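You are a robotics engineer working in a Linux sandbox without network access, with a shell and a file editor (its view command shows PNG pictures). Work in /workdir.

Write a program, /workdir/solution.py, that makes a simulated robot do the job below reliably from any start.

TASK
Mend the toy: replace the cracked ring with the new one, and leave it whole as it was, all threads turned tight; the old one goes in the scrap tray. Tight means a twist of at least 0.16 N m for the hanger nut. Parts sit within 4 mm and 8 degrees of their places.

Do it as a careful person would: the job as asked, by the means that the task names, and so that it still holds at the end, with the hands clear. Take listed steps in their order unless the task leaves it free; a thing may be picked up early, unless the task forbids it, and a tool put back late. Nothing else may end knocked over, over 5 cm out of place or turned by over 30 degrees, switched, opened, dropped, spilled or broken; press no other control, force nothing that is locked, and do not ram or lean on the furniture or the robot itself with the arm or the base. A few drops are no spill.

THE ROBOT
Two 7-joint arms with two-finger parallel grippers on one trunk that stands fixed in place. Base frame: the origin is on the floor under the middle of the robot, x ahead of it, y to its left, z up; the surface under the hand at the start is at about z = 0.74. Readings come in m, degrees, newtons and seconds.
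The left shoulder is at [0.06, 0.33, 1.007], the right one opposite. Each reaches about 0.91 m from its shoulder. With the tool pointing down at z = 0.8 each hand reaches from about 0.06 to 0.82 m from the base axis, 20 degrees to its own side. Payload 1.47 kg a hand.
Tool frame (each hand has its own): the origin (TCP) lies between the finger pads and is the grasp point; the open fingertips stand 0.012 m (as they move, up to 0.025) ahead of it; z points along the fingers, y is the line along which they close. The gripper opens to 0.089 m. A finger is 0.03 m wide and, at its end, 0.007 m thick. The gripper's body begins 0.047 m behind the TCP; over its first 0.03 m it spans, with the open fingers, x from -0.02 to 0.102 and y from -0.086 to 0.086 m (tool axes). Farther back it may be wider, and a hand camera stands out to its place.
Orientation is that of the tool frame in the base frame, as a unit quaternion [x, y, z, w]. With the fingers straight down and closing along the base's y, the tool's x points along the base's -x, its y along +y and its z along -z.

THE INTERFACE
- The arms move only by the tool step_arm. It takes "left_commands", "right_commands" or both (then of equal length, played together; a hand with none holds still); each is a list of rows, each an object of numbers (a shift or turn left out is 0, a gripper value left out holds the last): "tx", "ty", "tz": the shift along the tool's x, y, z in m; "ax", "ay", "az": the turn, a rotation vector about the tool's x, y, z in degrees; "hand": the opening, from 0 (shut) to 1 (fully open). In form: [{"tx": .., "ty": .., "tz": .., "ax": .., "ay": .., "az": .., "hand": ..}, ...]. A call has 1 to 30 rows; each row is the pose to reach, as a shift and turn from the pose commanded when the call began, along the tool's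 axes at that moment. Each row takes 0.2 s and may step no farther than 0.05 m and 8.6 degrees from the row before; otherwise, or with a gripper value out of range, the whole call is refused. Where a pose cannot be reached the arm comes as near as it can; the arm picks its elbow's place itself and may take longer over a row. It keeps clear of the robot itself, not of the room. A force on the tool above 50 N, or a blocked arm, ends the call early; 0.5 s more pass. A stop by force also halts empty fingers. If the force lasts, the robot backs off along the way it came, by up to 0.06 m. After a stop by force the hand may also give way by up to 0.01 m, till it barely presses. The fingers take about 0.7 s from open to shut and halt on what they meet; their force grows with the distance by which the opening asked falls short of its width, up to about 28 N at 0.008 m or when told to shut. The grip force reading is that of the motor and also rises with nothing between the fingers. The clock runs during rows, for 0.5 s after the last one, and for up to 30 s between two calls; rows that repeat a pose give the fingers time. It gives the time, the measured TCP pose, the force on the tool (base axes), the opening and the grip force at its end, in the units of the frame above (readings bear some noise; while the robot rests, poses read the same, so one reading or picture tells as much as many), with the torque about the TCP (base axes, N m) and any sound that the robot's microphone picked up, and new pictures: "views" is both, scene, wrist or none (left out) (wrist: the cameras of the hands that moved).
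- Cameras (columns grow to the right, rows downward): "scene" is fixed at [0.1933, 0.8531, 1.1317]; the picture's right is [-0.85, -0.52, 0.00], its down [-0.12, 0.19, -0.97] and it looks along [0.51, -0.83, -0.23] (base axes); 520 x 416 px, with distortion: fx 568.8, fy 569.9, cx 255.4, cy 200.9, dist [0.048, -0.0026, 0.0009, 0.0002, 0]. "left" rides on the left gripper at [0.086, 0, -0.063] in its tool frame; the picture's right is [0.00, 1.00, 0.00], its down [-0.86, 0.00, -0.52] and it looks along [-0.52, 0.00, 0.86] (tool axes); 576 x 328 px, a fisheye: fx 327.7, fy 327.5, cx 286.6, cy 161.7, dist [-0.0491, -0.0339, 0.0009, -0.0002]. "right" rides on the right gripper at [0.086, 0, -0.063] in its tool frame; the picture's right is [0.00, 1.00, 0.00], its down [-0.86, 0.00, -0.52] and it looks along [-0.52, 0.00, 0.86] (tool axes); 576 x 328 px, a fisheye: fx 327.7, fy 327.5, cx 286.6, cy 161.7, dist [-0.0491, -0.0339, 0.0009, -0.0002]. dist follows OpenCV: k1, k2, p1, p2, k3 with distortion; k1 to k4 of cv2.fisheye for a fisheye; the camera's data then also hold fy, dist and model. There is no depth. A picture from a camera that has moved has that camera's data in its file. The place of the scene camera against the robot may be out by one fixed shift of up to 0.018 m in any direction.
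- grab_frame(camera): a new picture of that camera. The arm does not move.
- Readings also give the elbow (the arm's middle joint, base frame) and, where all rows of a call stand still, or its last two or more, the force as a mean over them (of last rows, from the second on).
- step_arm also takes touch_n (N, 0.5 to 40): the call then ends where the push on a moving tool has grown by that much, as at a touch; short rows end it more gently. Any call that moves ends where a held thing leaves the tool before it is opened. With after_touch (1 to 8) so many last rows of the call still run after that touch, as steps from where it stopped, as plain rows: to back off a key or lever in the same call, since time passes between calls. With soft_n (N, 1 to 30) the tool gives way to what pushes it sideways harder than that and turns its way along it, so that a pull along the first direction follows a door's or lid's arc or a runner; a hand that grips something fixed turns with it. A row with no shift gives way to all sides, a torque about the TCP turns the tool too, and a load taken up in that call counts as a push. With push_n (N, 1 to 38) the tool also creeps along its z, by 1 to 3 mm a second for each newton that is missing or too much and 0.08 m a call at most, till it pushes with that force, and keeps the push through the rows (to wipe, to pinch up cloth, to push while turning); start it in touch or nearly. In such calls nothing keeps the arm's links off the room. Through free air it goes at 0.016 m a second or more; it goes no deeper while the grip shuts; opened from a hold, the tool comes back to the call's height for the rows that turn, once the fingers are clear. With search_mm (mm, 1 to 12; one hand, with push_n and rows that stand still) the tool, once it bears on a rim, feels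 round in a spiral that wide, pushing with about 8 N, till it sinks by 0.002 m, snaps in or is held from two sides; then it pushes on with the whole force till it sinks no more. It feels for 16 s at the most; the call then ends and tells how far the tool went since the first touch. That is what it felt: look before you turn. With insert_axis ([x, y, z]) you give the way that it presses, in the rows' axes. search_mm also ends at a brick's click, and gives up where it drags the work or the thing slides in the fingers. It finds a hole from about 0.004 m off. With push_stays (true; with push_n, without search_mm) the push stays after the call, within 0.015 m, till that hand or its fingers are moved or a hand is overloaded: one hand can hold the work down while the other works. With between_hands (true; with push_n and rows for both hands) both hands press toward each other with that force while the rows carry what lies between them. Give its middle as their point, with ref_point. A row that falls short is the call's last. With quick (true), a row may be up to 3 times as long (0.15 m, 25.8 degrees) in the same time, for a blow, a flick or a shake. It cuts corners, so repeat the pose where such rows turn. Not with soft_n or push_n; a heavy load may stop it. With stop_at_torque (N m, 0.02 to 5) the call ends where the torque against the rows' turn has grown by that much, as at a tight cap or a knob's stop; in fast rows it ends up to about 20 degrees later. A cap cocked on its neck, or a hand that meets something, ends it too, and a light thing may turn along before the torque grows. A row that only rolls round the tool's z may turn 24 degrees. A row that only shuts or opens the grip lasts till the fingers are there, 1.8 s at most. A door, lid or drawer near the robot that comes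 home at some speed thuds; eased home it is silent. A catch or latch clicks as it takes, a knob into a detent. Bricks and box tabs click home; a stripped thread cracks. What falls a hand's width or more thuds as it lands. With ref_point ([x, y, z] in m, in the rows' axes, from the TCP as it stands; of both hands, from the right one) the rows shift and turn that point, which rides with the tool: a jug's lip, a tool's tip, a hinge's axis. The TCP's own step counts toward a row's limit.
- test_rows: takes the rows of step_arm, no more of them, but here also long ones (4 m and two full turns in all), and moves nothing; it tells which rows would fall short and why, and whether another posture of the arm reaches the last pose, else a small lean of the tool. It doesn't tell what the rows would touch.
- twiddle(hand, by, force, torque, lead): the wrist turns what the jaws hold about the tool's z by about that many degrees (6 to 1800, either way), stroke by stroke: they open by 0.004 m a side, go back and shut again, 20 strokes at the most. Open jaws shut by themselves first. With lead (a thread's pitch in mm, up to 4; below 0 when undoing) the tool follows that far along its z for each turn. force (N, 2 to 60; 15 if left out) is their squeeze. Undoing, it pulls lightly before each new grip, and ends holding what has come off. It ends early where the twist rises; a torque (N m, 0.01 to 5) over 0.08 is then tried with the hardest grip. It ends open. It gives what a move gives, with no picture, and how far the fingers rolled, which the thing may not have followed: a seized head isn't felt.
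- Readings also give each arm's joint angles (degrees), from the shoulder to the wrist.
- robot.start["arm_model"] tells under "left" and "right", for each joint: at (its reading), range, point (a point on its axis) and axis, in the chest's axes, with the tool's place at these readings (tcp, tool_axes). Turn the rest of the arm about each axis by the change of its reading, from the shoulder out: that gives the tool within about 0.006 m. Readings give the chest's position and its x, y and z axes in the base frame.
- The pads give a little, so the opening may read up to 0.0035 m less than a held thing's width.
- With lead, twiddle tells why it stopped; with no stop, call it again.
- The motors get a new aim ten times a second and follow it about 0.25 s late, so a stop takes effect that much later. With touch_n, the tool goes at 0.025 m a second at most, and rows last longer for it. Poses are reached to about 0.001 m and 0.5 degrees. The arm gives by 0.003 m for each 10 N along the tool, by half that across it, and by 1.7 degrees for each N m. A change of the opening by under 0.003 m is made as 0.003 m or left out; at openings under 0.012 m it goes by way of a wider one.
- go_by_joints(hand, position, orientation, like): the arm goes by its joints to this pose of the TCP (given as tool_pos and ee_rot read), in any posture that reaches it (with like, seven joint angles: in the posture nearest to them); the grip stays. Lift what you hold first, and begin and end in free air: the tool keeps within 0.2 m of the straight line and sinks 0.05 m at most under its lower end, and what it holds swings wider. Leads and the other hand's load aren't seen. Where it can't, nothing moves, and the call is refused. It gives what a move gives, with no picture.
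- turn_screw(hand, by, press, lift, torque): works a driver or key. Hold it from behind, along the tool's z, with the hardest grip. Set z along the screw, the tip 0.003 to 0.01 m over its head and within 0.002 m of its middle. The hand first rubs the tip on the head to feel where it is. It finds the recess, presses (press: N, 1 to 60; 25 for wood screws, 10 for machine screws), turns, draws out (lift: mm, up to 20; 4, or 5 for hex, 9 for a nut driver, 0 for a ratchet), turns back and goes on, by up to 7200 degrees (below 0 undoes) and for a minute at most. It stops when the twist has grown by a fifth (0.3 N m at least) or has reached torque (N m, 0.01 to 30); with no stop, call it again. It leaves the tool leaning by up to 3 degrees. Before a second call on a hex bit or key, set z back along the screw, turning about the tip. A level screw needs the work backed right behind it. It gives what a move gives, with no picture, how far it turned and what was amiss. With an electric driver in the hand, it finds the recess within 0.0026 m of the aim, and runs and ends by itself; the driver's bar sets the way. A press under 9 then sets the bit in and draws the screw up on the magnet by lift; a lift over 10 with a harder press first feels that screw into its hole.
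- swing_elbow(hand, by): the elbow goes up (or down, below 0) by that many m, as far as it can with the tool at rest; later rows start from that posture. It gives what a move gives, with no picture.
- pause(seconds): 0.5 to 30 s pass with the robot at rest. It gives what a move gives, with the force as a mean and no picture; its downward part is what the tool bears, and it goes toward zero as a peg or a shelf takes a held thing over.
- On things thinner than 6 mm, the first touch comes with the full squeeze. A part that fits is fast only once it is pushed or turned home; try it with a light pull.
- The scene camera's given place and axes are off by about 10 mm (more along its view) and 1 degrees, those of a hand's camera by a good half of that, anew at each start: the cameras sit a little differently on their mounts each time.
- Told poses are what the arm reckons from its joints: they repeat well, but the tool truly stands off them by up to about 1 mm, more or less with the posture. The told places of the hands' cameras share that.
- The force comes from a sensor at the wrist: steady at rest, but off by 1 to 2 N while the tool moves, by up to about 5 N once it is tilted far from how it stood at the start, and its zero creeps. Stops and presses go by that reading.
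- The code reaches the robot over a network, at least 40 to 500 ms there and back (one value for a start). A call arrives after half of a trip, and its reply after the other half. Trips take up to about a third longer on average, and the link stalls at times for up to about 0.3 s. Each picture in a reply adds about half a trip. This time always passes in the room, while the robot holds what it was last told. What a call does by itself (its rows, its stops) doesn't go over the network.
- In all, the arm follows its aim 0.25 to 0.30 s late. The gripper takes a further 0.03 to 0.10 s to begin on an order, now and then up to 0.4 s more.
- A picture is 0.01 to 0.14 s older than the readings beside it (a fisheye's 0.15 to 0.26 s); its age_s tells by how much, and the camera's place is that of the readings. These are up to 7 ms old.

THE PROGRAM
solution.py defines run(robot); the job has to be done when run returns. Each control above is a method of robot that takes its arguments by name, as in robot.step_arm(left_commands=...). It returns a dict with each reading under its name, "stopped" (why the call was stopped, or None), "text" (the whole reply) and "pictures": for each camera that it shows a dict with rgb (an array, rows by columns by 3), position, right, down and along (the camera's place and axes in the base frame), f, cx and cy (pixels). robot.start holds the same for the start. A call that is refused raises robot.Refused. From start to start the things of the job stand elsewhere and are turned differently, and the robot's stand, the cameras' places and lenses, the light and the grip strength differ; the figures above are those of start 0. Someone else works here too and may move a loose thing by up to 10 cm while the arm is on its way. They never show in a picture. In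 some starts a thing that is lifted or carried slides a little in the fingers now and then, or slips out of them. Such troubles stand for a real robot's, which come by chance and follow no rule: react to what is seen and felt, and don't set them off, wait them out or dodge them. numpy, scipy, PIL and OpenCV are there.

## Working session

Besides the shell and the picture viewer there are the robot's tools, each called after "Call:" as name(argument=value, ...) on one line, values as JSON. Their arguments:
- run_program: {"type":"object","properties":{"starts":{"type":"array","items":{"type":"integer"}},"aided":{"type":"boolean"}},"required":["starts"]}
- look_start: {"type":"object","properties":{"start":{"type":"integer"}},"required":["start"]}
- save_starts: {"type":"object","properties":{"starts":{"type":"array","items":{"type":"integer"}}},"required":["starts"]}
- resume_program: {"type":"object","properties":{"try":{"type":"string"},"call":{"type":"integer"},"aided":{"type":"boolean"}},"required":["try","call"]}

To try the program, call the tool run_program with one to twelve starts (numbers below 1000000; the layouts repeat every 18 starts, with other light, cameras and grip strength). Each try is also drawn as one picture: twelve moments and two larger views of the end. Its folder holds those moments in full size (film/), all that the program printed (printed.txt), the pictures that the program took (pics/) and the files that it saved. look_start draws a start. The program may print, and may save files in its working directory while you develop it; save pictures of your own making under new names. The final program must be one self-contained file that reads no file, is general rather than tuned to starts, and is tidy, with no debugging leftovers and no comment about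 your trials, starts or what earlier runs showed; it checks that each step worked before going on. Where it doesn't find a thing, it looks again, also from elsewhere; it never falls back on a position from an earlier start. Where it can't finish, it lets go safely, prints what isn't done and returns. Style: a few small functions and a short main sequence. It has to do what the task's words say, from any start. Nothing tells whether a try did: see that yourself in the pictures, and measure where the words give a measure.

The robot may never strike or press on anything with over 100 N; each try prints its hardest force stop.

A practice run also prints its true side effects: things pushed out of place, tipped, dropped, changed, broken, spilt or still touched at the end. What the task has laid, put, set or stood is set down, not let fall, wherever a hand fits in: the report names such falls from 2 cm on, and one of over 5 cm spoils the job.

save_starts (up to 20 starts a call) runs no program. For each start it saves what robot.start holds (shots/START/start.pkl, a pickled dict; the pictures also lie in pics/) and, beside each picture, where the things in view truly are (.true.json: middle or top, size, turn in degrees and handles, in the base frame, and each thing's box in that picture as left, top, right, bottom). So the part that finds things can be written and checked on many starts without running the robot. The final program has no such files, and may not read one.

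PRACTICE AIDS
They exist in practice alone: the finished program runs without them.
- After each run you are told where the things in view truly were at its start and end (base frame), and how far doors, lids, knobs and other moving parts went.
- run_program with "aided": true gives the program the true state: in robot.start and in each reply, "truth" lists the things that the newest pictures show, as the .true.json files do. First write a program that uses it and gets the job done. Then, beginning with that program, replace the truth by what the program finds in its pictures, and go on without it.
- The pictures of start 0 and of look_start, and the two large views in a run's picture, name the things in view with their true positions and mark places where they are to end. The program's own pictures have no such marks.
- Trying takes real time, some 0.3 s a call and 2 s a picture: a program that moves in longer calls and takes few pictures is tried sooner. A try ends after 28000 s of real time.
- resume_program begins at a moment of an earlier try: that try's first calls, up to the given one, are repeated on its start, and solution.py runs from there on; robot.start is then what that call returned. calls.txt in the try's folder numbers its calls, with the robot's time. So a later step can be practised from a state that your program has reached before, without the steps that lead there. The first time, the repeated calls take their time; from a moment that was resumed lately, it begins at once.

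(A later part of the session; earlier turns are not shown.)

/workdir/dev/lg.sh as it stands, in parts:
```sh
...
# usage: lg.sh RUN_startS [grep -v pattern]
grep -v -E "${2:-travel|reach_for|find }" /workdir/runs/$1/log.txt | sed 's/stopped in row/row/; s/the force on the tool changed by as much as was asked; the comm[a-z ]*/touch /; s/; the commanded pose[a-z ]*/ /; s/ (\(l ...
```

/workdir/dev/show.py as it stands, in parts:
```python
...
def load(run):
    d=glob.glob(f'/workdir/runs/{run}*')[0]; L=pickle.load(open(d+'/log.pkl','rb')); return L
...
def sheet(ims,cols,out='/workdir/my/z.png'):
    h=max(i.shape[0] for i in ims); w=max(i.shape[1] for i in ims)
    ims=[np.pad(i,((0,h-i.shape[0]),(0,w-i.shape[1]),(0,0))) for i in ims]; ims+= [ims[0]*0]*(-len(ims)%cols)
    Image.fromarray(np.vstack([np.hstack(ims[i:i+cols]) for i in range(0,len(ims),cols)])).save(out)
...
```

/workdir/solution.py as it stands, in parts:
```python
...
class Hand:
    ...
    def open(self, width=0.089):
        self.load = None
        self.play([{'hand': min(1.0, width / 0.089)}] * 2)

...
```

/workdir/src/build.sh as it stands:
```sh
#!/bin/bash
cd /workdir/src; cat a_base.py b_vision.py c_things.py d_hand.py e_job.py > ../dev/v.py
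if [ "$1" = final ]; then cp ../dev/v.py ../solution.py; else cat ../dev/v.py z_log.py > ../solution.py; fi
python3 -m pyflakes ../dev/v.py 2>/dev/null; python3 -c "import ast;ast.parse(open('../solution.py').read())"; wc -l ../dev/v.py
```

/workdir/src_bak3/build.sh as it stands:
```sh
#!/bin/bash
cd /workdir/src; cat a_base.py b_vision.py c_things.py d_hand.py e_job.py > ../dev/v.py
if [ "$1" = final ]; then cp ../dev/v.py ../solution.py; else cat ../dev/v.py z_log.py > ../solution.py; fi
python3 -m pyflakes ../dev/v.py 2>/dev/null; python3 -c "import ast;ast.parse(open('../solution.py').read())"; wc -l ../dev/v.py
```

Call:
run_program(starts=[9,10,15,7], aided=true)

```text
start 9: the program ran to its end; ended at 1712 s after 698 calls; force stops 0; side effects: none; picture: runs/033_start9/film.png
truly, at the start (base frame, m): toy spindle middle [0.623, 0.278, 0.829], turned -116.0 degrees; ring middle [0.572, 0.141, 0.753], turned -159.0 degrees; pink salt lick middle [0.623, 0.278, 0.817], turned -116.0 degrees; yellow roller middle [0.623, 0.278, 0.851], turned -116.0 degrees; brown molasses lick middle [0.623, 0.278, 0.885], turned -116.0 degrees; hanger nut middle [0.623, 0.278, 0.93], turned -116.0 degrees; cracked ring middle [0.623, 0.278, 0.783], turned -116.0 degrees; toy scrap top [0.545, -0.031, 0.744], turned 76.0 degrees
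truly, at the end (base frame, m): toy spindle middle [0.629, 0.291, 0.829], turned -112.0 degrees; ring middle [0.629, 0.291, 0.783], turned -152.0 degrees; pink salt lick middle [0.628, 0.291, 0.817], turned -137.0 degrees; yellow roller middle [0.629, 0.291, 0.851], turned -113.0 degrees; brown molasses lick middle [0.628, 0.291, 0.885], turned -113.0 degrees; hanger nut middle [0.629, 0.291, 0.93], turned 37.0 degrees; cracked ring middle [0.544, -0.031, 0.757], turned -162.0 degrees; toy scrap top [0.545, -0.031, 0.744], turned 76.0 degrees; scrap tray middle [0.545, -0.031, 0.755], turned 76.0 degrees
Trouble: the pink lick slipped from the fingers.
Trouble: the new ring slipped from the fingers.
Trouble: the new ring is not where it was.
Trouble: the hanger nut slipped from the fingers.
The toy is mended.

start 10: the program ran to its end; ended at 1291 s after 532 calls; force stops 0; side effects: none; picture: runs/033_start10/film.png
truly, at the start (base frame, m): toy spindle middle [0.558, 0.191, 0.829], turned -115.0 degrees; ring middle [0.56, 0.403, 0.753], turned 97.0 degrees; pink salt lick middle [0.558, 0.191, 0.817], turned -115.0 degrees; yellow roller middle [0.558, 0.191, 0.851], turned -115.0 degrees; brown molasses lick middle [0.558, 0.191, 0.885], turned -115.0 degrees; hanger nut middle [0.558, 0.191, 0.93], turned -115.0 degrees; cracked ring middle [0.558, 0.191, 0.783], turned -115.0 degrees; toy scrap top [0.625, -0.05, 0.744], turned -90.0 degrees; scrap tray middle [0.625, -0.05, 0.755], turned -90.0 degrees
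truly, at the end (base frame, m): toy spindle middle [0.563, 0.197, 0.829], turned -113.0 degrees; ring middle [0.563, 0.197, 0.783], turned 20.0 degrees; pink salt lick middle [0.563, 0.196, 0.817], turned -107.0 degrees; yellow roller middle [0.564, 0.197, 0.851], turned -113.0 degrees; brown molasses lick middle [0.564, 0.198, 0.885], turned -127.0 degrees; hanger nut middle [0.563, 0.197, 0.93], turned 170.0 degrees; cracked ring middle [0.627, -0.049, 0.757], turned -123.0 degrees; toy scrap top [0.625, -0.05, 0.744], turned -90.0 degrees; scrap tray middle [0.625, -0.05, 0.755], turned -90.0 degrees
Trouble: the hanger nut slipped from the fingers.
Trouble: the pink lick slipped from the fingers.
Trouble: the new ring slipped from the fingers.
The toy is mended.

start 15: the program ran to its end; ended at 1343 s after 562 calls; force stops 0; side effects: none; picture: runs/033_start15/film.png
truly, at the start (base frame, m): toy spindle middle [0.532, 0.185, 0.829], turned -80.0 degrees; ring middle [0.714, 0.162, 0.753], turned -25.0 degrees; pink salt lick middle [0.532, 0.185, 0.817], turned -80.0 degrees; yellow roller middle [0.532, 0.185, 0.851], turned -80.0 degrees; brown molasses lick middle [0.532, 0.185, 0.885], turned -80.0 degrees; hanger nut middle [0.532, 0.185, 0.93], turned -80.0 degrees; cracked ring middle [0.532, 0.185, 0.783], turned -80.0 degrees; toy scrap top [0.586, -0.117, 0.744], turned -115.0 degrees; scrap tray middle [0.586, -0.117, 0.755], turned -115.0 degrees
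truly, at the end (base frame, m): toy spindle middle [0.535, 0.19, 0.829], turned -79.0 degrees; ring middle [0.782, 0.284, 0.764], turned 15.0 degrees; pink salt lick middle [0.61, 0.589, 0.761], turned -157.0 degrees; yellow roller middle [0.65, 0.469, 0.753], turned -75.0 degrees; brown molasses lick middle [0.491, 0.489, 0.761], turned -41.0 degrees; hanger nut middle [0.553, 0.385, 0.763], turned 172.0 degrees; cracked ring middle [0.588, -0.118, 0.757], turned -116.0 degrees; toy scrap top [0.586, -0.117, 0.744], turned -115.0 degrees; scrap tray middle [0.586, -0.117, 0.755], turned -115.0 degrees
Trouble: the hanger nut slipped from the fingers.
Trouble: the hanger nut still lies on its side.
Trouble: the pink lick slipped from the fingers.
Trouble: the new ring slipped from the fingers.
Trouble: the left hand has no room at the new ring.
Trouble: the left hand has no room at the new ring.
Trouble: the left hand has no room at the new ring.
Trouble: the left hand has no room at the new ring.
Trouble: the left hand has no room at the new ring.
Trouble: the left hand has no room at the new ring.
Trouble: the left hand has no room at the new ring.
Not done: the toy is not whole; the nut is not tight

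start 7: the program ran to its end; ended at 1327 s after 499 calls; force stops 0; side effects: none; picture: runs/033_start7/film.png
truly, at the start (base frame, m): toy spindle middle [0.572, 0.119, 0.829], turned -82.0 degrees; ring middle [0.543, -0.061, 0.753], turned -44.0 degrees; pink salt lick middle [0.572, 0.119, 0.817], turned -82.0 degrees; yellow roller middle [0.572, 0.119, 0.851], turned -82.0 degrees; brown molasses lick middle [0.572, 0.119, 0.885], turned -82.0 degrees; hanger nut middle [0.572, 0.119, 0.93], turned -82.0 degrees; cracked ring middle [0.572, 0.119, 0.783], turned -82.0 degrees; toy scrap top [0.675, -0.2, 0.744], turned -90.0 degrees
truly, at the end (base frame, m): toy spindle middle [0.577, 0.124, 0.829], turned -81.0 degrees; ring middle [0.577, 0.124, 0.783], turned -31.0 degrees; pink salt lick middle [0.577, 0.123, 0.817], turned 157.0 degrees; yellow roller middle [0.576, 0.124, 0.851], turned -78.0 degrees; brown molasses lick middle [0.577, 0.124, 0.885], turned -61.0 degrees; hanger nut middle [0.577, 0.124, 0.93], turned -154.0 degrees; cracked ring middle [0.677, -0.2, 0.757], turned -89.0 degrees; toy scrap top [0.675, -0.2, 0.744], turned -90.0 degrees; scrap tray middle [0.675, -0.2, 0.755], turned -90.0 degrees
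Trouble: the hanger nut slipped from the fingers.
Trouble: the pink lick slipped from the fingers.
The toy is mended.
```

```bash
cd /workdir; cp my/final_v1.py solution.py; for s in 9 10 15 7; do echo == $s; grep -h -E "DROP|TROUBLE|shift|inspect.* (90|115)$" runs/033_start$s/log.txt | sed 's/support.*//; s/  */ /g' | cut -c1-110 | head -24; done
```

```text
== 9
 163 483.1 DROP pink lick [0.531, 0.357, 0.802]
 167 490.7 TROUBLE travel the pink lick slipped from the fingers 
 193 545.4 shift new ring
 207 573.4 DROP new ring [0.504, 0.258, 0.859]
 211 581.9 TROUBLE travel the new ring slipped from the fingers 
 258 708.2 shift new ring
 267 731.4 TROUBLE locate the new ring is not where it was 
 315 862.5 shift new ring
 340 932.0 shift pink lick
 598 1413.0 DROP hanger nut [0.573, 0.417, 0.975]
 602 1420.9 TROUBLE travel the hanger nut slipped from the fingers 
== 10
 72 271.6 DROP hanger nut [0.584, 0.369, 0.978]
 76 280.2 TROUBLE travel the hanger nut slipped from the fingers 
 99 329.1 inspect hanger nut [0.505, 0.295] [0.505, 0.296, 0.74, 180.903] 0.51 115
 99 329.1 shift hanger nut
 189 538.6 DROP pink lick [0.561, 0.333, 0.842]
 193 546.8 TROUBLE travel the pink lick slipped from the fingers 
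 253 678.5 shift new ring
 271 711.4 DROP new ring [0.605, 0.393, 0.839]
 275 719.3 TROUBLE travel the new ring slipped from the fingers 
== 15
 74 280.6 DROP hanger nut [0.543, 0.306, 0.98]
 78 288.6 TROUBLE travel the hanger nut slipped from the fingers 
 101 336.7 inspect hanger nut [0.773, 0.441] [0.772, 0.443, 0.74, 61.797] 0.55 115
 101 336.7 shift hanger nut
 125 399.6 TROUBLE shift the hanger nut still lies on its side 
 140 428.8 inspect hanger nut [0.547, 0.387] [0.548, 0.387, 0.74, 38.108] 0.68 90
 140 428.8 shift hanger nut
 240 671.2 DROP pink lick [0.495, 0.319, 0.862]
 244 679.0 TROUBLE travel the pink lick slipped from the fingers 
 270 734.5 shift pink lick
 348 898.3 DROP new ring [0.689, 0.177, 0.979]
 352 906.0 TROUBLE travel the new ring slipped from the fingers 
 380 966.0 shift new ring
 381 969.2 TROUBLE reach_for the left hand has no room at the new ring 
 408 1023.8 shift new ring
 409 1027.0 TROUBLE reach_for the left hand has no room at the new ring 
 437 1083.0 shift new ring
 438 1086.0 TROUBLE reach_for the left hand has no room at the new ring 
 465 1140.6 shift new ring
 466 1143.8 TROUBLE reach_for the left hand has no room at the new ring 
 496 1205.4 shift new ring
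 497 1208.6 TROUBLE reach_for the left hand has no room at the new ring 
 526 1266.0 shift new ring
 527 1269.1 TROUBLE reach_for the left hand has no room at the new ring 
== 7
 72 295.1 DROP hanger nut [0.569, 0.311, 0.981]
 76 304.9 TROUBLE travel the hanger nut slipped from the fingers 
 165 521.8 DROP pink lick [0.51, 0.218, 0.862]
 169 530.2 TROUBLE travel the pink lick slipped from the fingers 
 194 595.6 shift pink lick
```

```bash
cd /workdir; grep -E "^ +(2[4-9][0-9]|3[0-4][0-9]) " runs/033_start9/log.txt | grep -E "new ring|TROUBLE|travel|set_down|~" | sed 's/  */ /g' | cut -c1-200 | head -40; cd dev; python3 - <<'E'
from t17 import *
L=load('033_start9'); ims=[]
for e in L['pics']:
    if 255<=e['n']<=268 and e['cam']!='scene':
        im=e['pic']['rgb'].copy(); cv2.putText(im,str(e['n']),(5,20),0,0.7,(255,0,255),2); ims.append(im)
L=load('033_start15')
for e in L['pics']:
    if 368<=e['n']<=381:
        im=e['pic']['rgb'].copy(); cv2.putText(im,str(e['n']),(5,20),0,0.7,(255,0,255),2); ims.append(im)
sheet(ims[:3]+ims[-3:],3)
E
```

```text
 246 672.8 inspect new ring [0.623, 0.22] [0.622, 0.218, 0.74, -1.737] 0.58 0
 246 672.8 find new ring [0.622, 0.218, 0.74, -1.737] 0.58 
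 258 708.2 shift new ring
 259 711.4 pick left 70 new ring
 259 711.4 reach_for left 70 new ring 0.03 0
 261 720.4 travel l [0.612, 0.119, 1.001] -276 70 [16, 31, 18, 71, -27, 89, -61]
 263 721.5 locate new ring [0.6225, 0.2207] 0.74 
 266 731.4 travel l [0.622, 0.221, 0.851] -276 70 [6, 31, 14, 96, -30, 62, -61]
 267 731.4 TROUBLE locate the new ring is not where it was support [0.38, 0.38, 0.38, 0.39] [[6.0, 31.0, 14.0, 96.0, -30.0, 62.0, -61.0], [23.0, -18.0, -12.0, 117.0, -4.0, 82.0, -147.0]]
 303 827.6 inspect new ring [0.615, 0.224] [0.622, 0.218, 0.74, 36.621] 0.59 0
 303 827.6 find new ring [0.622, 0.218, 0.74, 36.621] 0.59 
 315 862.5 shift new ring
 316 865.6 pick left 70 new ring
 316 865.6 reach_for left 70 new ring 0.03 0
 318 875.2 travel l [0.586, 0.125, 1.0] -291 70 [16, 20, 16, 88, -26, 78, -73]
 320 876.2 locate new ring [0.6234, 0.2209] 0.68 
 323 886.4 travel l [0.623, 0.221, 0.85] -296 70 [10, 26, 8, 104, -30, 51, -79]
 324 886.4 locate new ring [0.6226, 0.2206] 0.44 
 329 896.1 set_down left [0.45, 0.35, 0.74] -32.05
 334 917.1 travel l [0.449, 0.35, 0.799] -32 70 [4, -1, -5, 155, 50, 14, 98]
 342 935.3 travel l [0.488, 0.394, 1.0] -40 70 [-11, -17, -5, 133, 18, 53, 115]
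 347 946.5 travel l [0.564, 0.33, 0.85] -40 70 [-6, 9, 3, 132, 29, 28, 113]
```

View /workdir/my/z.png

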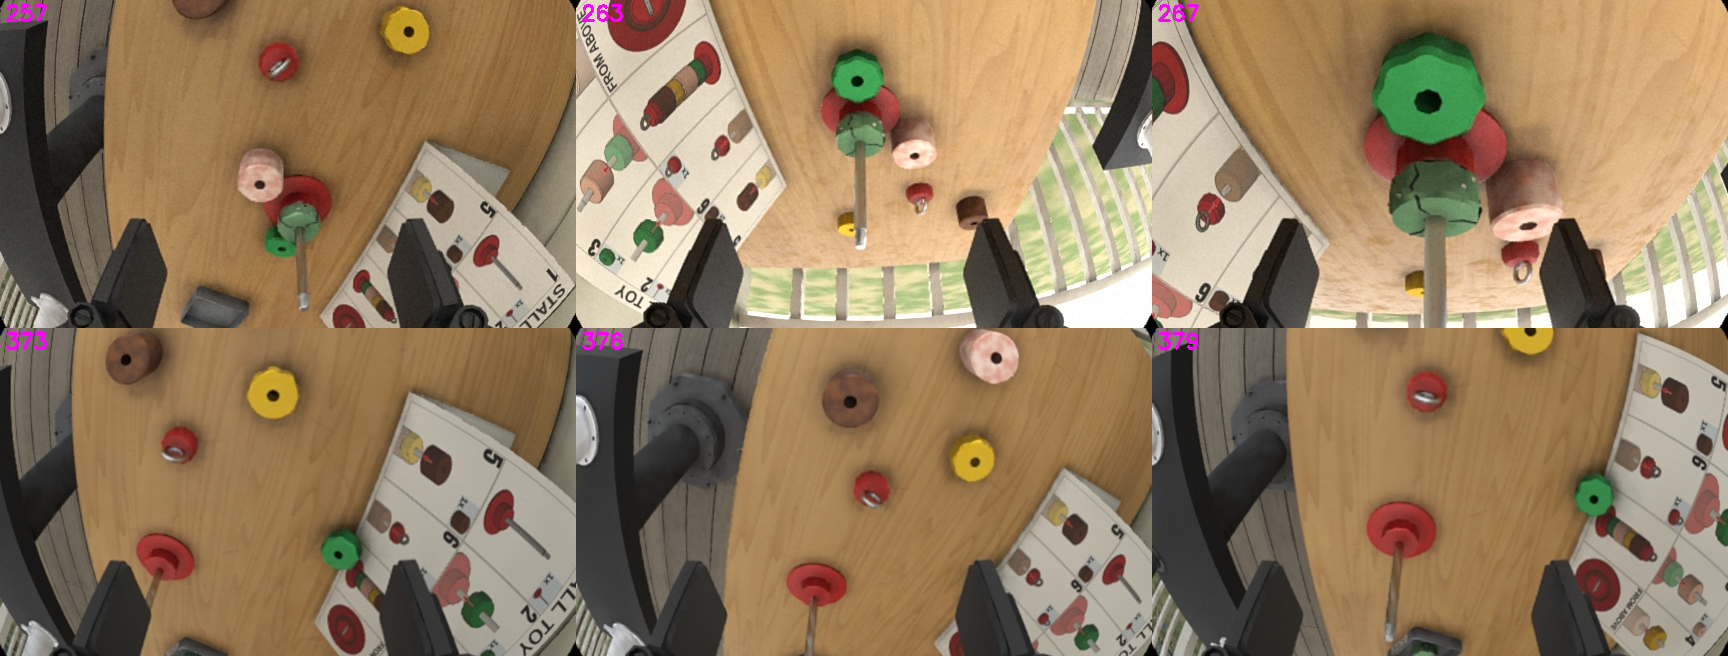

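```bash
cd /workdir/src; sed -i "s/^DROPS = {'red.*/DROPS = {}/" z_log.py; ./build.sh final; cd ..; cp solution.py my/final_v2.py; awk 'length>120 {print FNR": "length}' solution.py; grep -n -i -E "truth|open\(.*['\"]|pickle|debug|trial run|start [0-9]" solution.py | grep -v "hand.open\|def open" ; diff my/final_v1.py solution.py | grep -c '^[<>]'
```

```text
1231 ../dev/v.py
21
```

Call:
run_program(starts=[2016,2017,2018,2019,2020,2021,2022,2023,2024,2027,2031,2033])

```text
start 2016: the program ran to its end; ended at 1117 s after 433 calls; force stops 0; side effects: none; picture: runs/034_start2016/film.png
truly, at the start (base frame, m): toy spindle middle [0.585, 0.223, 0.829], turned -107.0 degrees; ring middle [0.511, 0.005, 0.753], turned -67.0 degrees; pink salt lick middle [0.585, 0.223, 0.817], turned -107.0 degrees; yellow roller middle [0.585, 0.223, 0.851], turned -107.0 degrees; brown molasses lick middle [0.585, 0.223, 0.885], turned -107.0 degrees; hanger nut middle [0.585, 0.223, 0.93], turned -107.0 degrees; cracked ring middle [0.585, 0.223, 0.783], turned -107.0 degrees; toy scrap top [0.625, -0.1, 0.744], turned -90.0 degrees; scrap tray middle [0.625, -0.1, 0.755], turned -90.0 degrees
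truly, at the end (base frame, m): toy spindle middle [0.592, 0.236, 0.829], turned -105.0 degrees; ring middle [0.592, 0.237, 0.783], turned -59.0 degrees; pink salt lick middle [0.593, 0.237, 0.817], turned -105.0 degrees; yellow roller middle [0.592, 0.236, 0.851], turned -100.0 degrees; brown molasses lick middle [0.591, 0.236, 0.885], turned -105.0 degrees; hanger nut middle [0.592, 0.236, 0.93], turned -109.0 degrees; cracked ring middle [0.627, -0.099, 0.757], turned -114.0 degrees; toy scrap top [0.625, -0.1, 0.744], turned -90.0 degrees; scrap tray middle [0.625, -0.1, 0.755], turned -90.0 degrees
The toy is mended.

start 2017: the program ran to its end; ended at 1251 s after 505 calls; force stops 0; side effects: none; picture: runs/034_start2017/film.png
truly, at the start (base frame, m): toy spindle middle [0.607, 0.185, 0.829], turned -87.0 degrees; ring middle [0.628, 0.026, 0.753], turned 129.0 degrees; pink salt lick middle [0.607, 0.185, 0.817], turned -87.0 degrees; yellow roller middle [0.607, 0.185, 0.851], turned -87.0 degrees; brown molasses lick middle [0.607, 0.185, 0.885], turned -87.0 degrees; hanger nut middle [0.607, 0.185, 0.93], turned -87.0 degrees; cracked ring middle [0.607, 0.185, 0.783], turned -87.0 degrees; toy scrap top [0.725, -0.2, 0.744], turned -90.0 degrees
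truly, at the end (base frame, m): toy spindle middle [0.613, 0.196, 0.829], turned -86.0 degrees; ring middle [0.613, 0.195, 0.783], turned 4.0 degrees; pink salt lick middle [0.613, 0.195, 0.817], turned -84.0 degrees; yellow roller middle [0.613, 0.195, 0.851], turned -90.0 degrees; brown molasses lick middle [0.613, 0.195, 0.885], turned -85.0 degrees; hanger nut middle [0.613, 0.196, 0.93], turned 81.0 degrees; cracked ring middle [0.726, -0.199, 0.757], turned -99.0 degrees; toy scrap top [0.725, -0.2, 0.744], turned -90.0 degrees; scrap tray middle [0.725, -0.2, 0.755], turned -90.0 degrees
Trouble: the new ring slipped from the fingers.
The toy is mended.

start 2018: the program ran to its end; ended at 1141 s after 443 calls; force stops 0; side effects: none; picture: runs/034_start2018/film.png
truly, at the start (base frame, m): toy spindle middle [0.679, 0.232, 0.829], turned -37.0 degrees; ring middle [0.685, 0.115, 0.753], turned 99.0 degrees; pink salt lick middle [0.679, 0.232, 0.817], turned -37.0 degrees; yellow roller middle [0.679, 0.232, 0.851], turned -37.0 degrees; brown molasses lick middle [0.679, 0.232, 0.885], turned -37.0 degrees; hanger nut middle [0.679, 0.232, 0.93], turned -37.0 degrees; cracked ring middle [0.679, 0.232, 0.783], turned -37.0 degrees; toy scrap top [0.534, -0.096, 0.744], turned 173.0 degrees; scrap tray middle [0.534, -0.096, 0.755], turned 173.0 degrees
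truly, at the end (base frame, m): toy spindle middle [0.683, 0.24, 0.829], turned -35.0 degrees; ring middle [0.683, 0.24, 0.783], turned 99.0 degrees; pink salt lick middle [0.684, 0.24, 0.817], turned -34.0 degrees; yellow roller middle [0.683, 0.241, 0.851], turned -33.0 degrees; brown molasses lick middle [0.683, 0.239, 0.885], turned -34.0 degrees; hanger nut middle [0.683, 0.24, 0.93], turned 138.0 degrees; cracked ring middle [0.533, -0.097, 0.757], turned -71.0 degrees; toy scrap top [0.534, -0.096, 0.744], turned 173.0 degrees; scrap tray middle [0.534, -0.096, 0.755], turned 173.0 degrees
The toy is mended.

start 2019: the program ran to its end; ended at 1225 s after 469 calls; force stops 1, the hardest at 50 N; side effects: none; picture: runs/034_start2019/film.png
truly, at the start (base frame, m): toy spindle middle [0.667, 0.176, 0.829], turned -173.0 degrees; ring middle [0.53, 0.039, 0.753], turned 133.0 degrees; pink salt lick middle [0.667, 0.176, 0.817], turned -173.0 degrees; yellow roller middle [0.667, 0.176, 0.851], turned -173.0 degrees; brown molasses lick middle [0.667, 0.176, 0.885], turned -173.0 degrees; hanger nut middle [0.667, 0.176, 0.93], turned -173.0 degrees; cracked ring middle [0.667, 0.176, 0.783], turned -173.0 degrees; toy scrap top [0.675, -0.05, 0.744], turned -90.0 degrees; scrap tray middle [0.675, -0.05, 0.755], turned -90.0 degrees
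truly, at the end (base frame, m): toy spindle middle [0.672, 0.186, 0.829], turned -162.0 degrees; ring middle [0.672, 0.187, 0.783], turned 142.0 degrees; pink salt lick middle [0.672, 0.186, 0.817], turned -153.0 degrees; yellow roller middle [0.672, 0.187, 0.851], turned -171.0 degrees; brown molasses lick middle [0.672, 0.186, 0.885], turned -162.0 degrees; hanger nut middle [0.672, 0.186, 0.93], turned -174.0 degrees; cracked ring middle [0.679, -0.049, 0.757], turned -168.0 degrees; toy scrap top [0.675, -0.05, 0.744], turned -90.0 degrees
Trouble: the left hand met something.
The toy is mended.

start 2020: the program ran to its end; ended at 1332 s after 505 calls; force stops 0; side effects: none; picture: runs/034_start2020/film.png
truly, at the start (base frame, m): toy spindle middle [0.663, 0.081, 0.829], turned -151.0 degrees; ring middle [0.663, 0.202, 0.753], turned -164.0 degrees; pink salt lick middle [0.663, 0.081, 0.817], turned -151.0 degrees; yellow roller middle [0.663, 0.081, 0.851], turned -151.0 degrees; brown molasses lick middle [0.663, 0.081, 0.885], turned -151.0 degrees; hanger nut middle [0.663, 0.081, 0.93], turned -151.0 degrees; cracked ring middle [0.663, 0.081, 0.783], turned -151.0 degrees; toy scrap top [0.725, -0.2, 0.744], turned -90.0 degrees
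truly, at the end (base frame, m): toy spindle middle [0.667, 0.091, 0.829], turned -164.0 degrees; ring middle [0.667, 0.09, 0.783], turned -152.0 degrees; pink salt lick middle [0.667, 0.09, 0.817], turned -159.0 degrees; yellow roller middle [0.667, 0.09, 0.851], turned -160.0 degrees; brown molasses lick middle [0.667, 0.09, 0.885], turned -140.0 degrees; hanger nut middle [0.667, 0.091, 0.93], turned -166.0 degrees; cracked ring middle [0.728, -0.202, 0.757], turned -154.0 degrees; toy scrap top [0.725, -0.2, 0.744], turned -90.0 degrees; scrap tray middle [0.725, -0.2, 0.755], turned -90.0 degrees
Trouble: the fingers did not close on the new ring.
The toy is mended.

start 2021: the program ran to its end; ended at 1101 s after 429 calls; force stops 0; side effects: none; picture: runs/034_start2021/film.png
truly, at the start (base frame, m): toy spindle middle [0.657, 0.129, 0.829], turned -100.0 degrees; ring middle [0.513, 0.063, 0.753], turned -66.0 degrees; pink salt lick middle [0.657, 0.129, 0.817], turned -100.0 degrees; yellow roller middle [0.657, 0.129, 0.851], turned -100.0 degrees; brown molasses lick middle [0.657, 0.129, 0.885], turned -100.0 degrees; hanger nut middle [0.657, 0.129, 0.93], turned -100.0 degrees; cracked ring middle [0.657, 0.129, 0.783], turned -100.0 degrees; toy scrap top [0.625, -0.15, 0.744], turned -90.0 degrees
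truly, at the end (base frame, m): toy spindle middle [0.662, 0.136, 0.829], turned -99.0 degrees; ring middle [0.662, 0.136, 0.783], turned -59.0 degrees; pink salt lick middle [0.662, 0.136, 0.817], turned -98.0 degrees; yellow roller middle [0.662, 0.136, 0.851], turned -98.0 degrees; brown molasses lick middle [0.661, 0.136, 0.885], turned -99.0 degrees; hanger nut middle [0.662, 0.136, 0.93], turned -108.0 degrees; cracked ring middle [0.627, -0.15, 0.757], turned -96.0 degrees; toy scrap top [0.625, -0.15, 0.744], turned -90.0 degrees; scrap tray middle [0.625, -0.15, 0.755], turned -90.0 degrees
The toy is mended.

start 2022: the program ran to its end; ended at 1072 s after 412 calls; force stops 0; side effects: none; picture: runs/034_start2022/film.png
truly, at the start (base frame, m): toy spindle middle [0.616, 0.139, 0.829], turned -125.0 degrees; ring middle [0.679, 0.288, 0.753], turned -112.0 degrees; pink salt lick middle [0.616, 0.139, 0.817], turned -125.0 degrees; yellow roller middle [0.616, 0.139, 0.851], turned -125.0 degrees; brown molasses lick middle [0.616, 0.139, 0.885], turned -125.0 degrees; hanger nut middle [0.616, 0.139, 0.93], turned -125.0 degrees; cracked ring middle [0.616, 0.139, 0.783], turned -125.0 degrees; toy scrap top [0.675, -0.05, 0.744], turned -90.0 degrees
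truly, at the end (base frame, m): toy spindle middle [0.626, 0.143, 0.829], turned -129.0 degrees; ring middle [0.626, 0.143, 0.783], turned -126.0 degrees; pink salt lick middle [0.626, 0.143, 0.817], turned -128.0 degrees; yellow roller middle [0.625, 0.144, 0.851], turned -128.0 degrees; brown molasses lick middle [0.626, 0.144, 0.885], turned -125.0 degrees; hanger nut middle [0.626, 0.143, 0.93], turned 46.0 degrees; cracked ring middle [0.676, -0.048, 0.757], turned -137.0 degrees; toy scrap top [0.675, -0.05, 0.744], turned -90.0 degrees
The toy is mended.

start 2023: the program ran to its end; ended at 1156 s after 428 calls; force stops 0; side effects: none; picture: runs/034_start2023/film.png
truly, at the start (base frame, m): toy spindle middle [0.572, 0.119, 0.829], turned -82.0 degrees; ring middle [0.543, -0.061, 0.753], turned -44.0 degrees; pink salt lick middle [0.572, 0.119, 0.817], turned -82.0 degrees; yellow roller middle [0.572, 0.119, 0.851], turned -82.0 degrees; brown molasses lick middle [0.572, 0.119, 0.885], turned -82.0 degrees; hanger nut middle [0.572, 0.119, 0.93], turned -82.0 degrees; cracked ring middle [0.572, 0.119, 0.783], turned -82.0 degrees; toy scrap top [0.675, -0.2, 0.744], turned -90.0 degrees
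truly, at the end (base frame, m): toy spindle middle [0.576, 0.127, 0.829], turned -80.0 degrees; ring middle [0.576, 0.127, 0.783], turned -75.0 degrees; pink salt lick middle [0.577, 0.127, 0.817], turned -80.0 degrees; yellow roller middle [0.576, 0.126, 0.851], turned -80.0 degrees; brown molasses lick middle [0.576, 0.126, 0.885], turned -79.0 degrees; hanger nut middle [0.576, 0.127, 0.93], turned 89.0 degrees; cracked ring middle [0.675, -0.199, 0.757], turned -88.0 degrees; toy scrap top [0.675, -0.2, 0.744], turned -90.0 degrees; scrap tray middle [0.675, -0.2, 0.755], turned -90.0 degrees
The toy is mended.

start 2024: the program ran to its end; ended at 1784 s after 613 calls; force stops 0; side effects: none; picture: runs/034_start2024/film.png
truly, at the start (base frame, m): toy spindle middle [0.543, 0.232, 0.829], turned -59.0 degrees; ring middle [0.594, 0.117, 0.753], turned -3.0 degrees; pink salt lick middle [0.543, 0.232, 0.817], turned -59.0 degrees; yellow roller middle [0.543, 0.232, 0.851], turned -59.0 degrees; brown molasses lick middle [0.543, 0.232, 0.885], turned -59.0 degrees; hanger nut middle [0.543, 0.232, 0.93], turned -59.0 degrees; cracked ring middle [0.543, 0.232, 0.783], turned -59.0 degrees; toy scrap top [0.625, -0.1, 0.744], turned -90.0 degrees; scrap tray middle [0.625, -0.1, 0.755], turned -90.0 degrees
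truly, at the end (base frame, m): toy spindle middle [0.547, 0.244, 0.829], turned -56.0 degrees; ring middle [0.548, 0.243, 0.783], turned -12.0 degrees; pink salt lick middle [0.548, 0.243, 0.817], turned -82.0 degrees; yellow roller middle [0.547, 0.243, 0.851], turned -93.0 degrees; brown molasses lick middle [0.548, 0.244, 0.885], turned -90.0 degrees; hanger nut middle [0.547, 0.244, 0.93], turned 122.0 degrees; cracked ring middle [0.627, -0.1, 0.757], turned -74.0 degrees; toy scrap top [0.625, -0.1, 0.744], turned -90.0 degrees; scrap tray middle [0.625, -0.1, 0.755], turned -90.0 degrees
Trouble: the pink lick has shifted in the fingers.
Trouble: the brown lick slipped from the fingers.
Trouble: the brown lick has shifted in the fingers.
The toy is mended.

start 2027: the program ran to its end; ended at 1245 s after 476 calls; force stops 0; side effects: none; picture: runs/034_start2027/film.png
truly, at the start (base frame, m): toy spindle middle [0.468, 0.118, 0.829], turned -98.0 degrees; ring middle [0.602, 0.146, 0.753], turned -3.0 degrees; pink salt lick middle [0.468, 0.118, 0.817], turned -98.0 degrees; yellow roller middle [0.468, 0.118, 0.851], turned -98.0 degrees; brown molasses lick middle [0.468, 0.118, 0.885], turned -98.0 degrees; hanger nut middle [0.468, 0.118, 0.93], turned -98.0 degrees; cracked ring middle [0.468, 0.118, 0.783], turned -98.0 degrees; toy scrap top [0.625, -0.15, 0.744], turned -90.0 degrees
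truly, at the end (base frame, m): toy spindle middle [0.471, 0.126, 0.829], turned -103.0 degrees; ring middle [0.471, 0.127, 0.783], turned -18.0 degrees; pink salt lick middle [0.471, 0.126, 0.817], turned -102.0 degrees; yellow roller middle [0.471, 0.126, 0.851], turned -111.0 degrees; brown molasses lick middle [0.471, 0.127, 0.885], turned -102.0 degrees; hanger nut middle [0.471, 0.126, 0.93], turned -167.0 degrees; cracked ring middle [0.634, -0.15, 0.757], turned -105.0 degrees; toy scrap top [0.609, -0.15, 0.744], turned -90.0 degrees; scrap tray middle [0.609, -0.15, 0.755], turned -90.0 degrees
Trouble: the brown lick slipped from the fingers.
Trouble: the yellow roller slipped from the fingers.
The toy is mended.

start 2031: the program ran to its end; ended at 1251 s after 498 calls; force stops 0; side effects: none; picture: runs/034_start2031/film.png
truly, at the start (base frame, m): toy spindle middle [0.532, 0.185, 0.829], turned -80.0 degrees; ring middle [0.714, 0.162, 0.753], turned -25.0 degrees; pink salt lick middle [0.532, 0.185, 0.817], turned -80.0 degrees; yellow roller middle [0.532, 0.185, 0.851], turned -80.0 degrees; brown molasses lick middle [0.532, 0.185, 0.885], turned -80.0 degrees; hanger nut middle [0.532, 0.185, 0.93], turned -80.0 degrees; cracked ring middle [0.532, 0.185, 0.783], turned -80.0 degrees; toy scrap top [0.586, -0.117, 0.744], turned -116.0 degrees; scrap tray middle [0.586, -0.117, 0.755], turned -116.0 degrees
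truly, at the end (base frame, m): toy spindle middle [0.537, 0.197, 0.829], turned -79.0 degrees; ring middle [0.537, 0.197, 0.783], turned -31.0 degrees; pink salt lick middle [0.538, 0.196, 0.817], turned -80.0 degrees; yellow roller middle [0.538, 0.196, 0.851], turned -81.0 degrees; brown molasses lick middle [0.538, 0.197, 0.885], turned -77.0 degrees; hanger nut middle [0.537, 0.197, 0.93], turned 85.0 degrees; cracked ring middle [0.588, -0.118, 0.757], turned -117.0 degrees; toy scrap top [0.587, -0.117, 0.744], turned -116.0 degrees; scrap tray middle [0.587, -0.117, 0.755], turned -116.0 degrees
Trouble: the fingers did not close on the new ring.
The toy is mended.

start 2033: the program ran to its end; ended at 1159 s after 460 calls; force stops 0; side effects: none; picture: runs/034_start2033/film.png
truly, at the start (base frame, m): toy spindle middle [0.524, 0.246, 0.829], turned -91.0 degrees; ring middle [0.697, 0.2, 0.753], turned 129.0 degrees; pink salt lick middle [0.524, 0.246, 0.817], turned -91.0 degrees; yellow roller middle [0.524, 0.246, 0.851], turned -91.0 degrees; brown molasses lick middle [0.524, 0.246, 0.885], turned -91.0 degrees; hanger nut middle [0.524, 0.246, 0.93], turned -91.0 degrees; cracked ring middle [0.524, 0.246, 0.783], turned -91.0 degrees; toy scrap top [0.582, -0.023, 0.744], turned -90.0 degrees; scrap tray middle [0.582, -0.023, 0.755], turned -90.0 degrees
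truly, at the end (base frame, m): toy spindle middle [0.53, 0.254, 0.829], turned -90.0 degrees; ring middle [0.531, 0.253, 0.783], turned 135.0 degrees; pink salt lick middle [0.531, 0.253, 0.817], turned -108.0 degrees; yellow roller middle [0.531, 0.253, 0.851], turned -88.0 degrees; brown molasses lick middle [0.53, 0.254, 0.885], turned -89.0 degrees; hanger nut middle [0.53, 0.254, 0.93], turned 80.0 degrees; cracked ring middle [0.585, -0.024, 0.757], turned -108.0 degrees; toy scrap top [0.582, -0.023, 0.744], turned -90.0 degrees; scrap tray middle [0.582, -0.023, 0.755], turned -90.0 degrees
Trouble: the pink lick is not where it was.
The toy is mended.
```

```bash
cd /workdir; cmp solution.py my/final_v2.py && echo same; grep -v -E "s (step_arm|grab_frame|pause)$" runs/034_start2019/calls.txt | tr '\n' ';' | cut -c1-700; echo; python3 - <<'E'
import glob,json,os,cv2,numpy as np
def pics(r):
    fs=sorted(glob.glob(f'runs/{r}/pics/*.json'),key=lambda f:int(os.path.basename(f).split('_')[0]))
    return [(int(os.path.basename(f).split('_')[0]),os.path.basename(f)[:-5].split('_')[1],f) for f in fs if 'scene' not in f]
def im(r,p):
    a=cv2.resize(cv2.imread(p[2][:-4]+'png'),(432,246)); j=json.load(open(p[2]))
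    cv2.putText(a,f"{r[-4:]} {p[0]}{p[1][0]} {[round(x,2) for x in j['position']]}",(3,16),0,.5,(255,0,0),2); return a
ims=[]
r='034_start2019'; P=pics(r); S=[i for i in range(len(P)-1) if P[i][1]=='left' and P[i+1][1]=='right' and P[i+1][0]==P[i][0]+1]
print([P[i][0] for i in S]); i=S[1]; ims+=[im(r,p) for p in P[i-4:i+1]+[P[i+2]]]
r='034_start2027'; P=pics(r); R=[p for p in P if p[1]=='right']; print([p[0] for p in R]); ims+=[im(r,p) for p in R[6:18]]
cv2.imwrite('my/z.png',np.vstack([np.hstack(ims[i:i+3]) for i in range(0,len(ims)-2,3)]))
E
```

```text
same
1 1.2 s go_by_joints;2 7.9 s go_by_joints;69 221.4 s twiddle;70 266.9 s twiddle;84 303.1 s go_by_joints;91 318.7 s go_by_joints;168 497.7 s go_by_joints;363 917.4 s go_by_joints;443 1115.1 s twiddle;444 1173.4 s twiddle;

[304, 512]
[0, 9, 38, 40, 42, 45, 61, 68, 143, 214, 263, 268, 280, 284, 285, 455, 459, 516, 521, 524]
```

View /workdir/my/z.png

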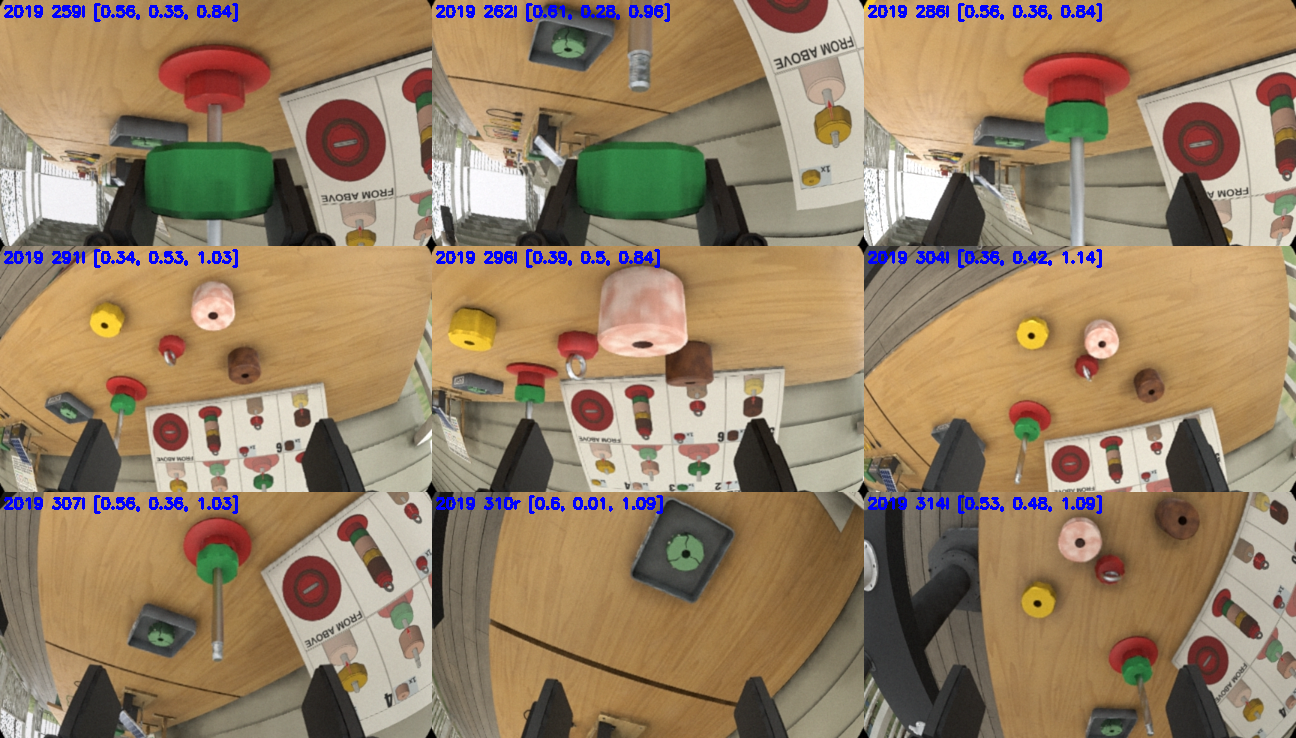

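```bash
cd /workdir; python3 - <<'E'
import glob,json,os,cv2,numpy as np
def pics(r):
    fs=sorted(glob.glob(f'runs/{r}/pics/*.json'),key=lambda f:int(os.path.basename(f).split('_')[0]))
    return [(int(os.path.basename(f).split('_')[0]),os.path.basename(f)[:-5].split('_')[1],f) for f in fs if 'scene' not in f]
def im(r,p):
    a=cv2.resize(cv2.imread(p[2][:-4]+'png'),(432,246)); j=json.load(open(p[2]))
    cv2.putText(a,f"{r[-4:]} {p[0]}{p[1][0]} {[round(x,2) for x in j['position']]}",(3,16),0,.5,(255,0,0),2); return a
r='034_start2019'; P=pics(r); i=[k for k,p in enumerate(P) if p[0]==304][0]
ims=[im(r,p) for p in P[i-5:i+1]+P[i+2:i+5]]
cv2.imwrite('my/z.png',np.vstack([np.hstack(ims[i:i+3]) for i in range(0,9,3)]))
E
awk '$1>=250 && $1<=280' runs/034_start2019/calls.txt | tr '\n' ';'
```

```text
250 670.1 s step_arm;251 671.2 s step_arm;252 671.4 s grab_frame;253 673.5 s step_arm;254 679.0 s step_arm;255 681.5 s step_arm;256 681.7 s grab_frame;257 684.8 s step_arm;258 688.4 s step_arm;259 689.5 s step_arm;260 692.8 s step_arm;261 695.3 s step_arm;262 696.6 s step_arm;263 697.9 s step_arm;264 698.1 s grab_frame;265 698.4 s grab_frame;266 701.7 s step_arm;267 701.9 s grab_frame;268 704.7 s step_arm;269 711.1 s step_arm;270 711.3 s grab_frame;271 714.6 s step_arm;272 718.9 s step_arm;273 719.1 s grab_frame;274 722.1 s step_arm;275 727.5 s step_arm;276 727.6 s grab_frame;277 731.1 s step_arm;278 737.0 s step_arm;279 737.2 s grab_frame;280 741.5 s step_arm;
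```

View /workdir/my/z.png

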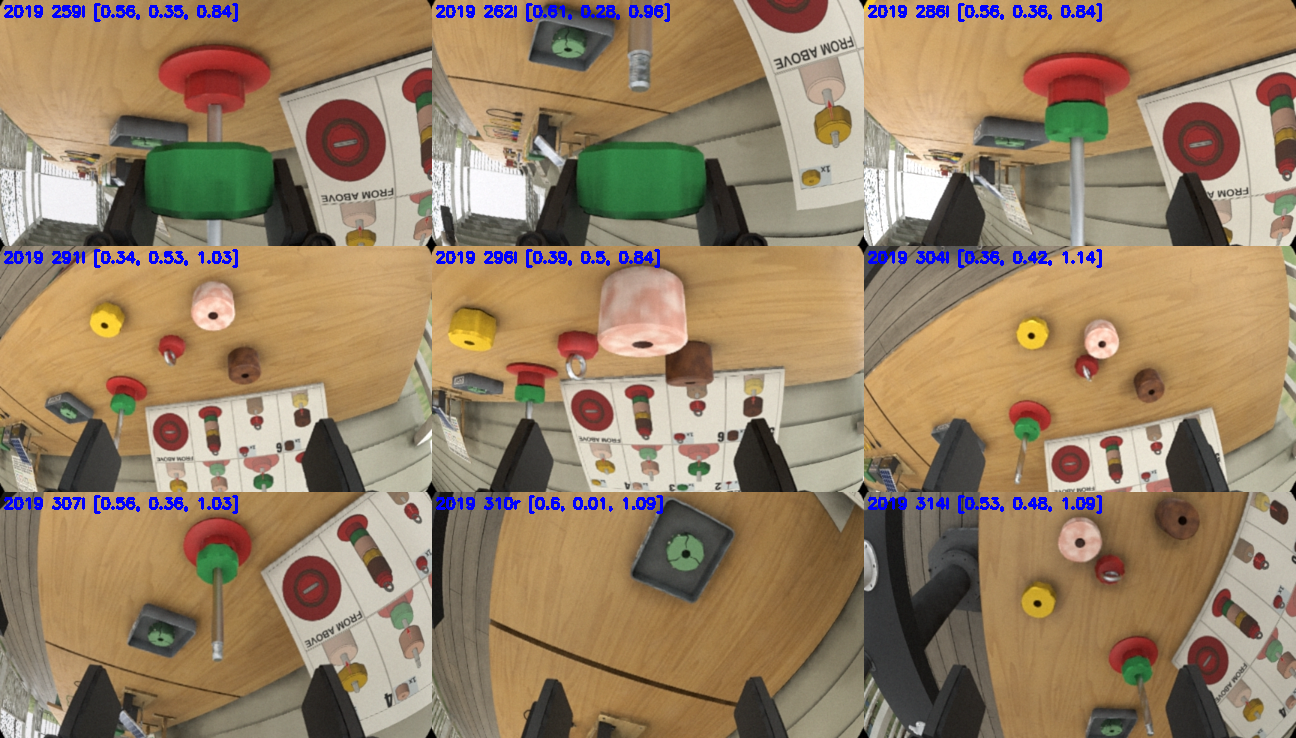

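```bash
cd /workdir && cmp solution.py my/final_v2.py && echo same && python -m py_compile solution.py && wc -l solution.py && grep -n -i -E "truth|open\(|pickle|imwrite|\.save\(|debug" solution.py | head
```

```text
same
1231 solution.py
495:    def open(self, width=0.089):
808:            hand.open()
878:    hand.open()
923:    hand.open(hand.width + 0.012)
1045:    hand.open(0.064)
1060:    hand.open()
1108:    hand.open()
1139:    hand.open()
1205:            hand.open()
```

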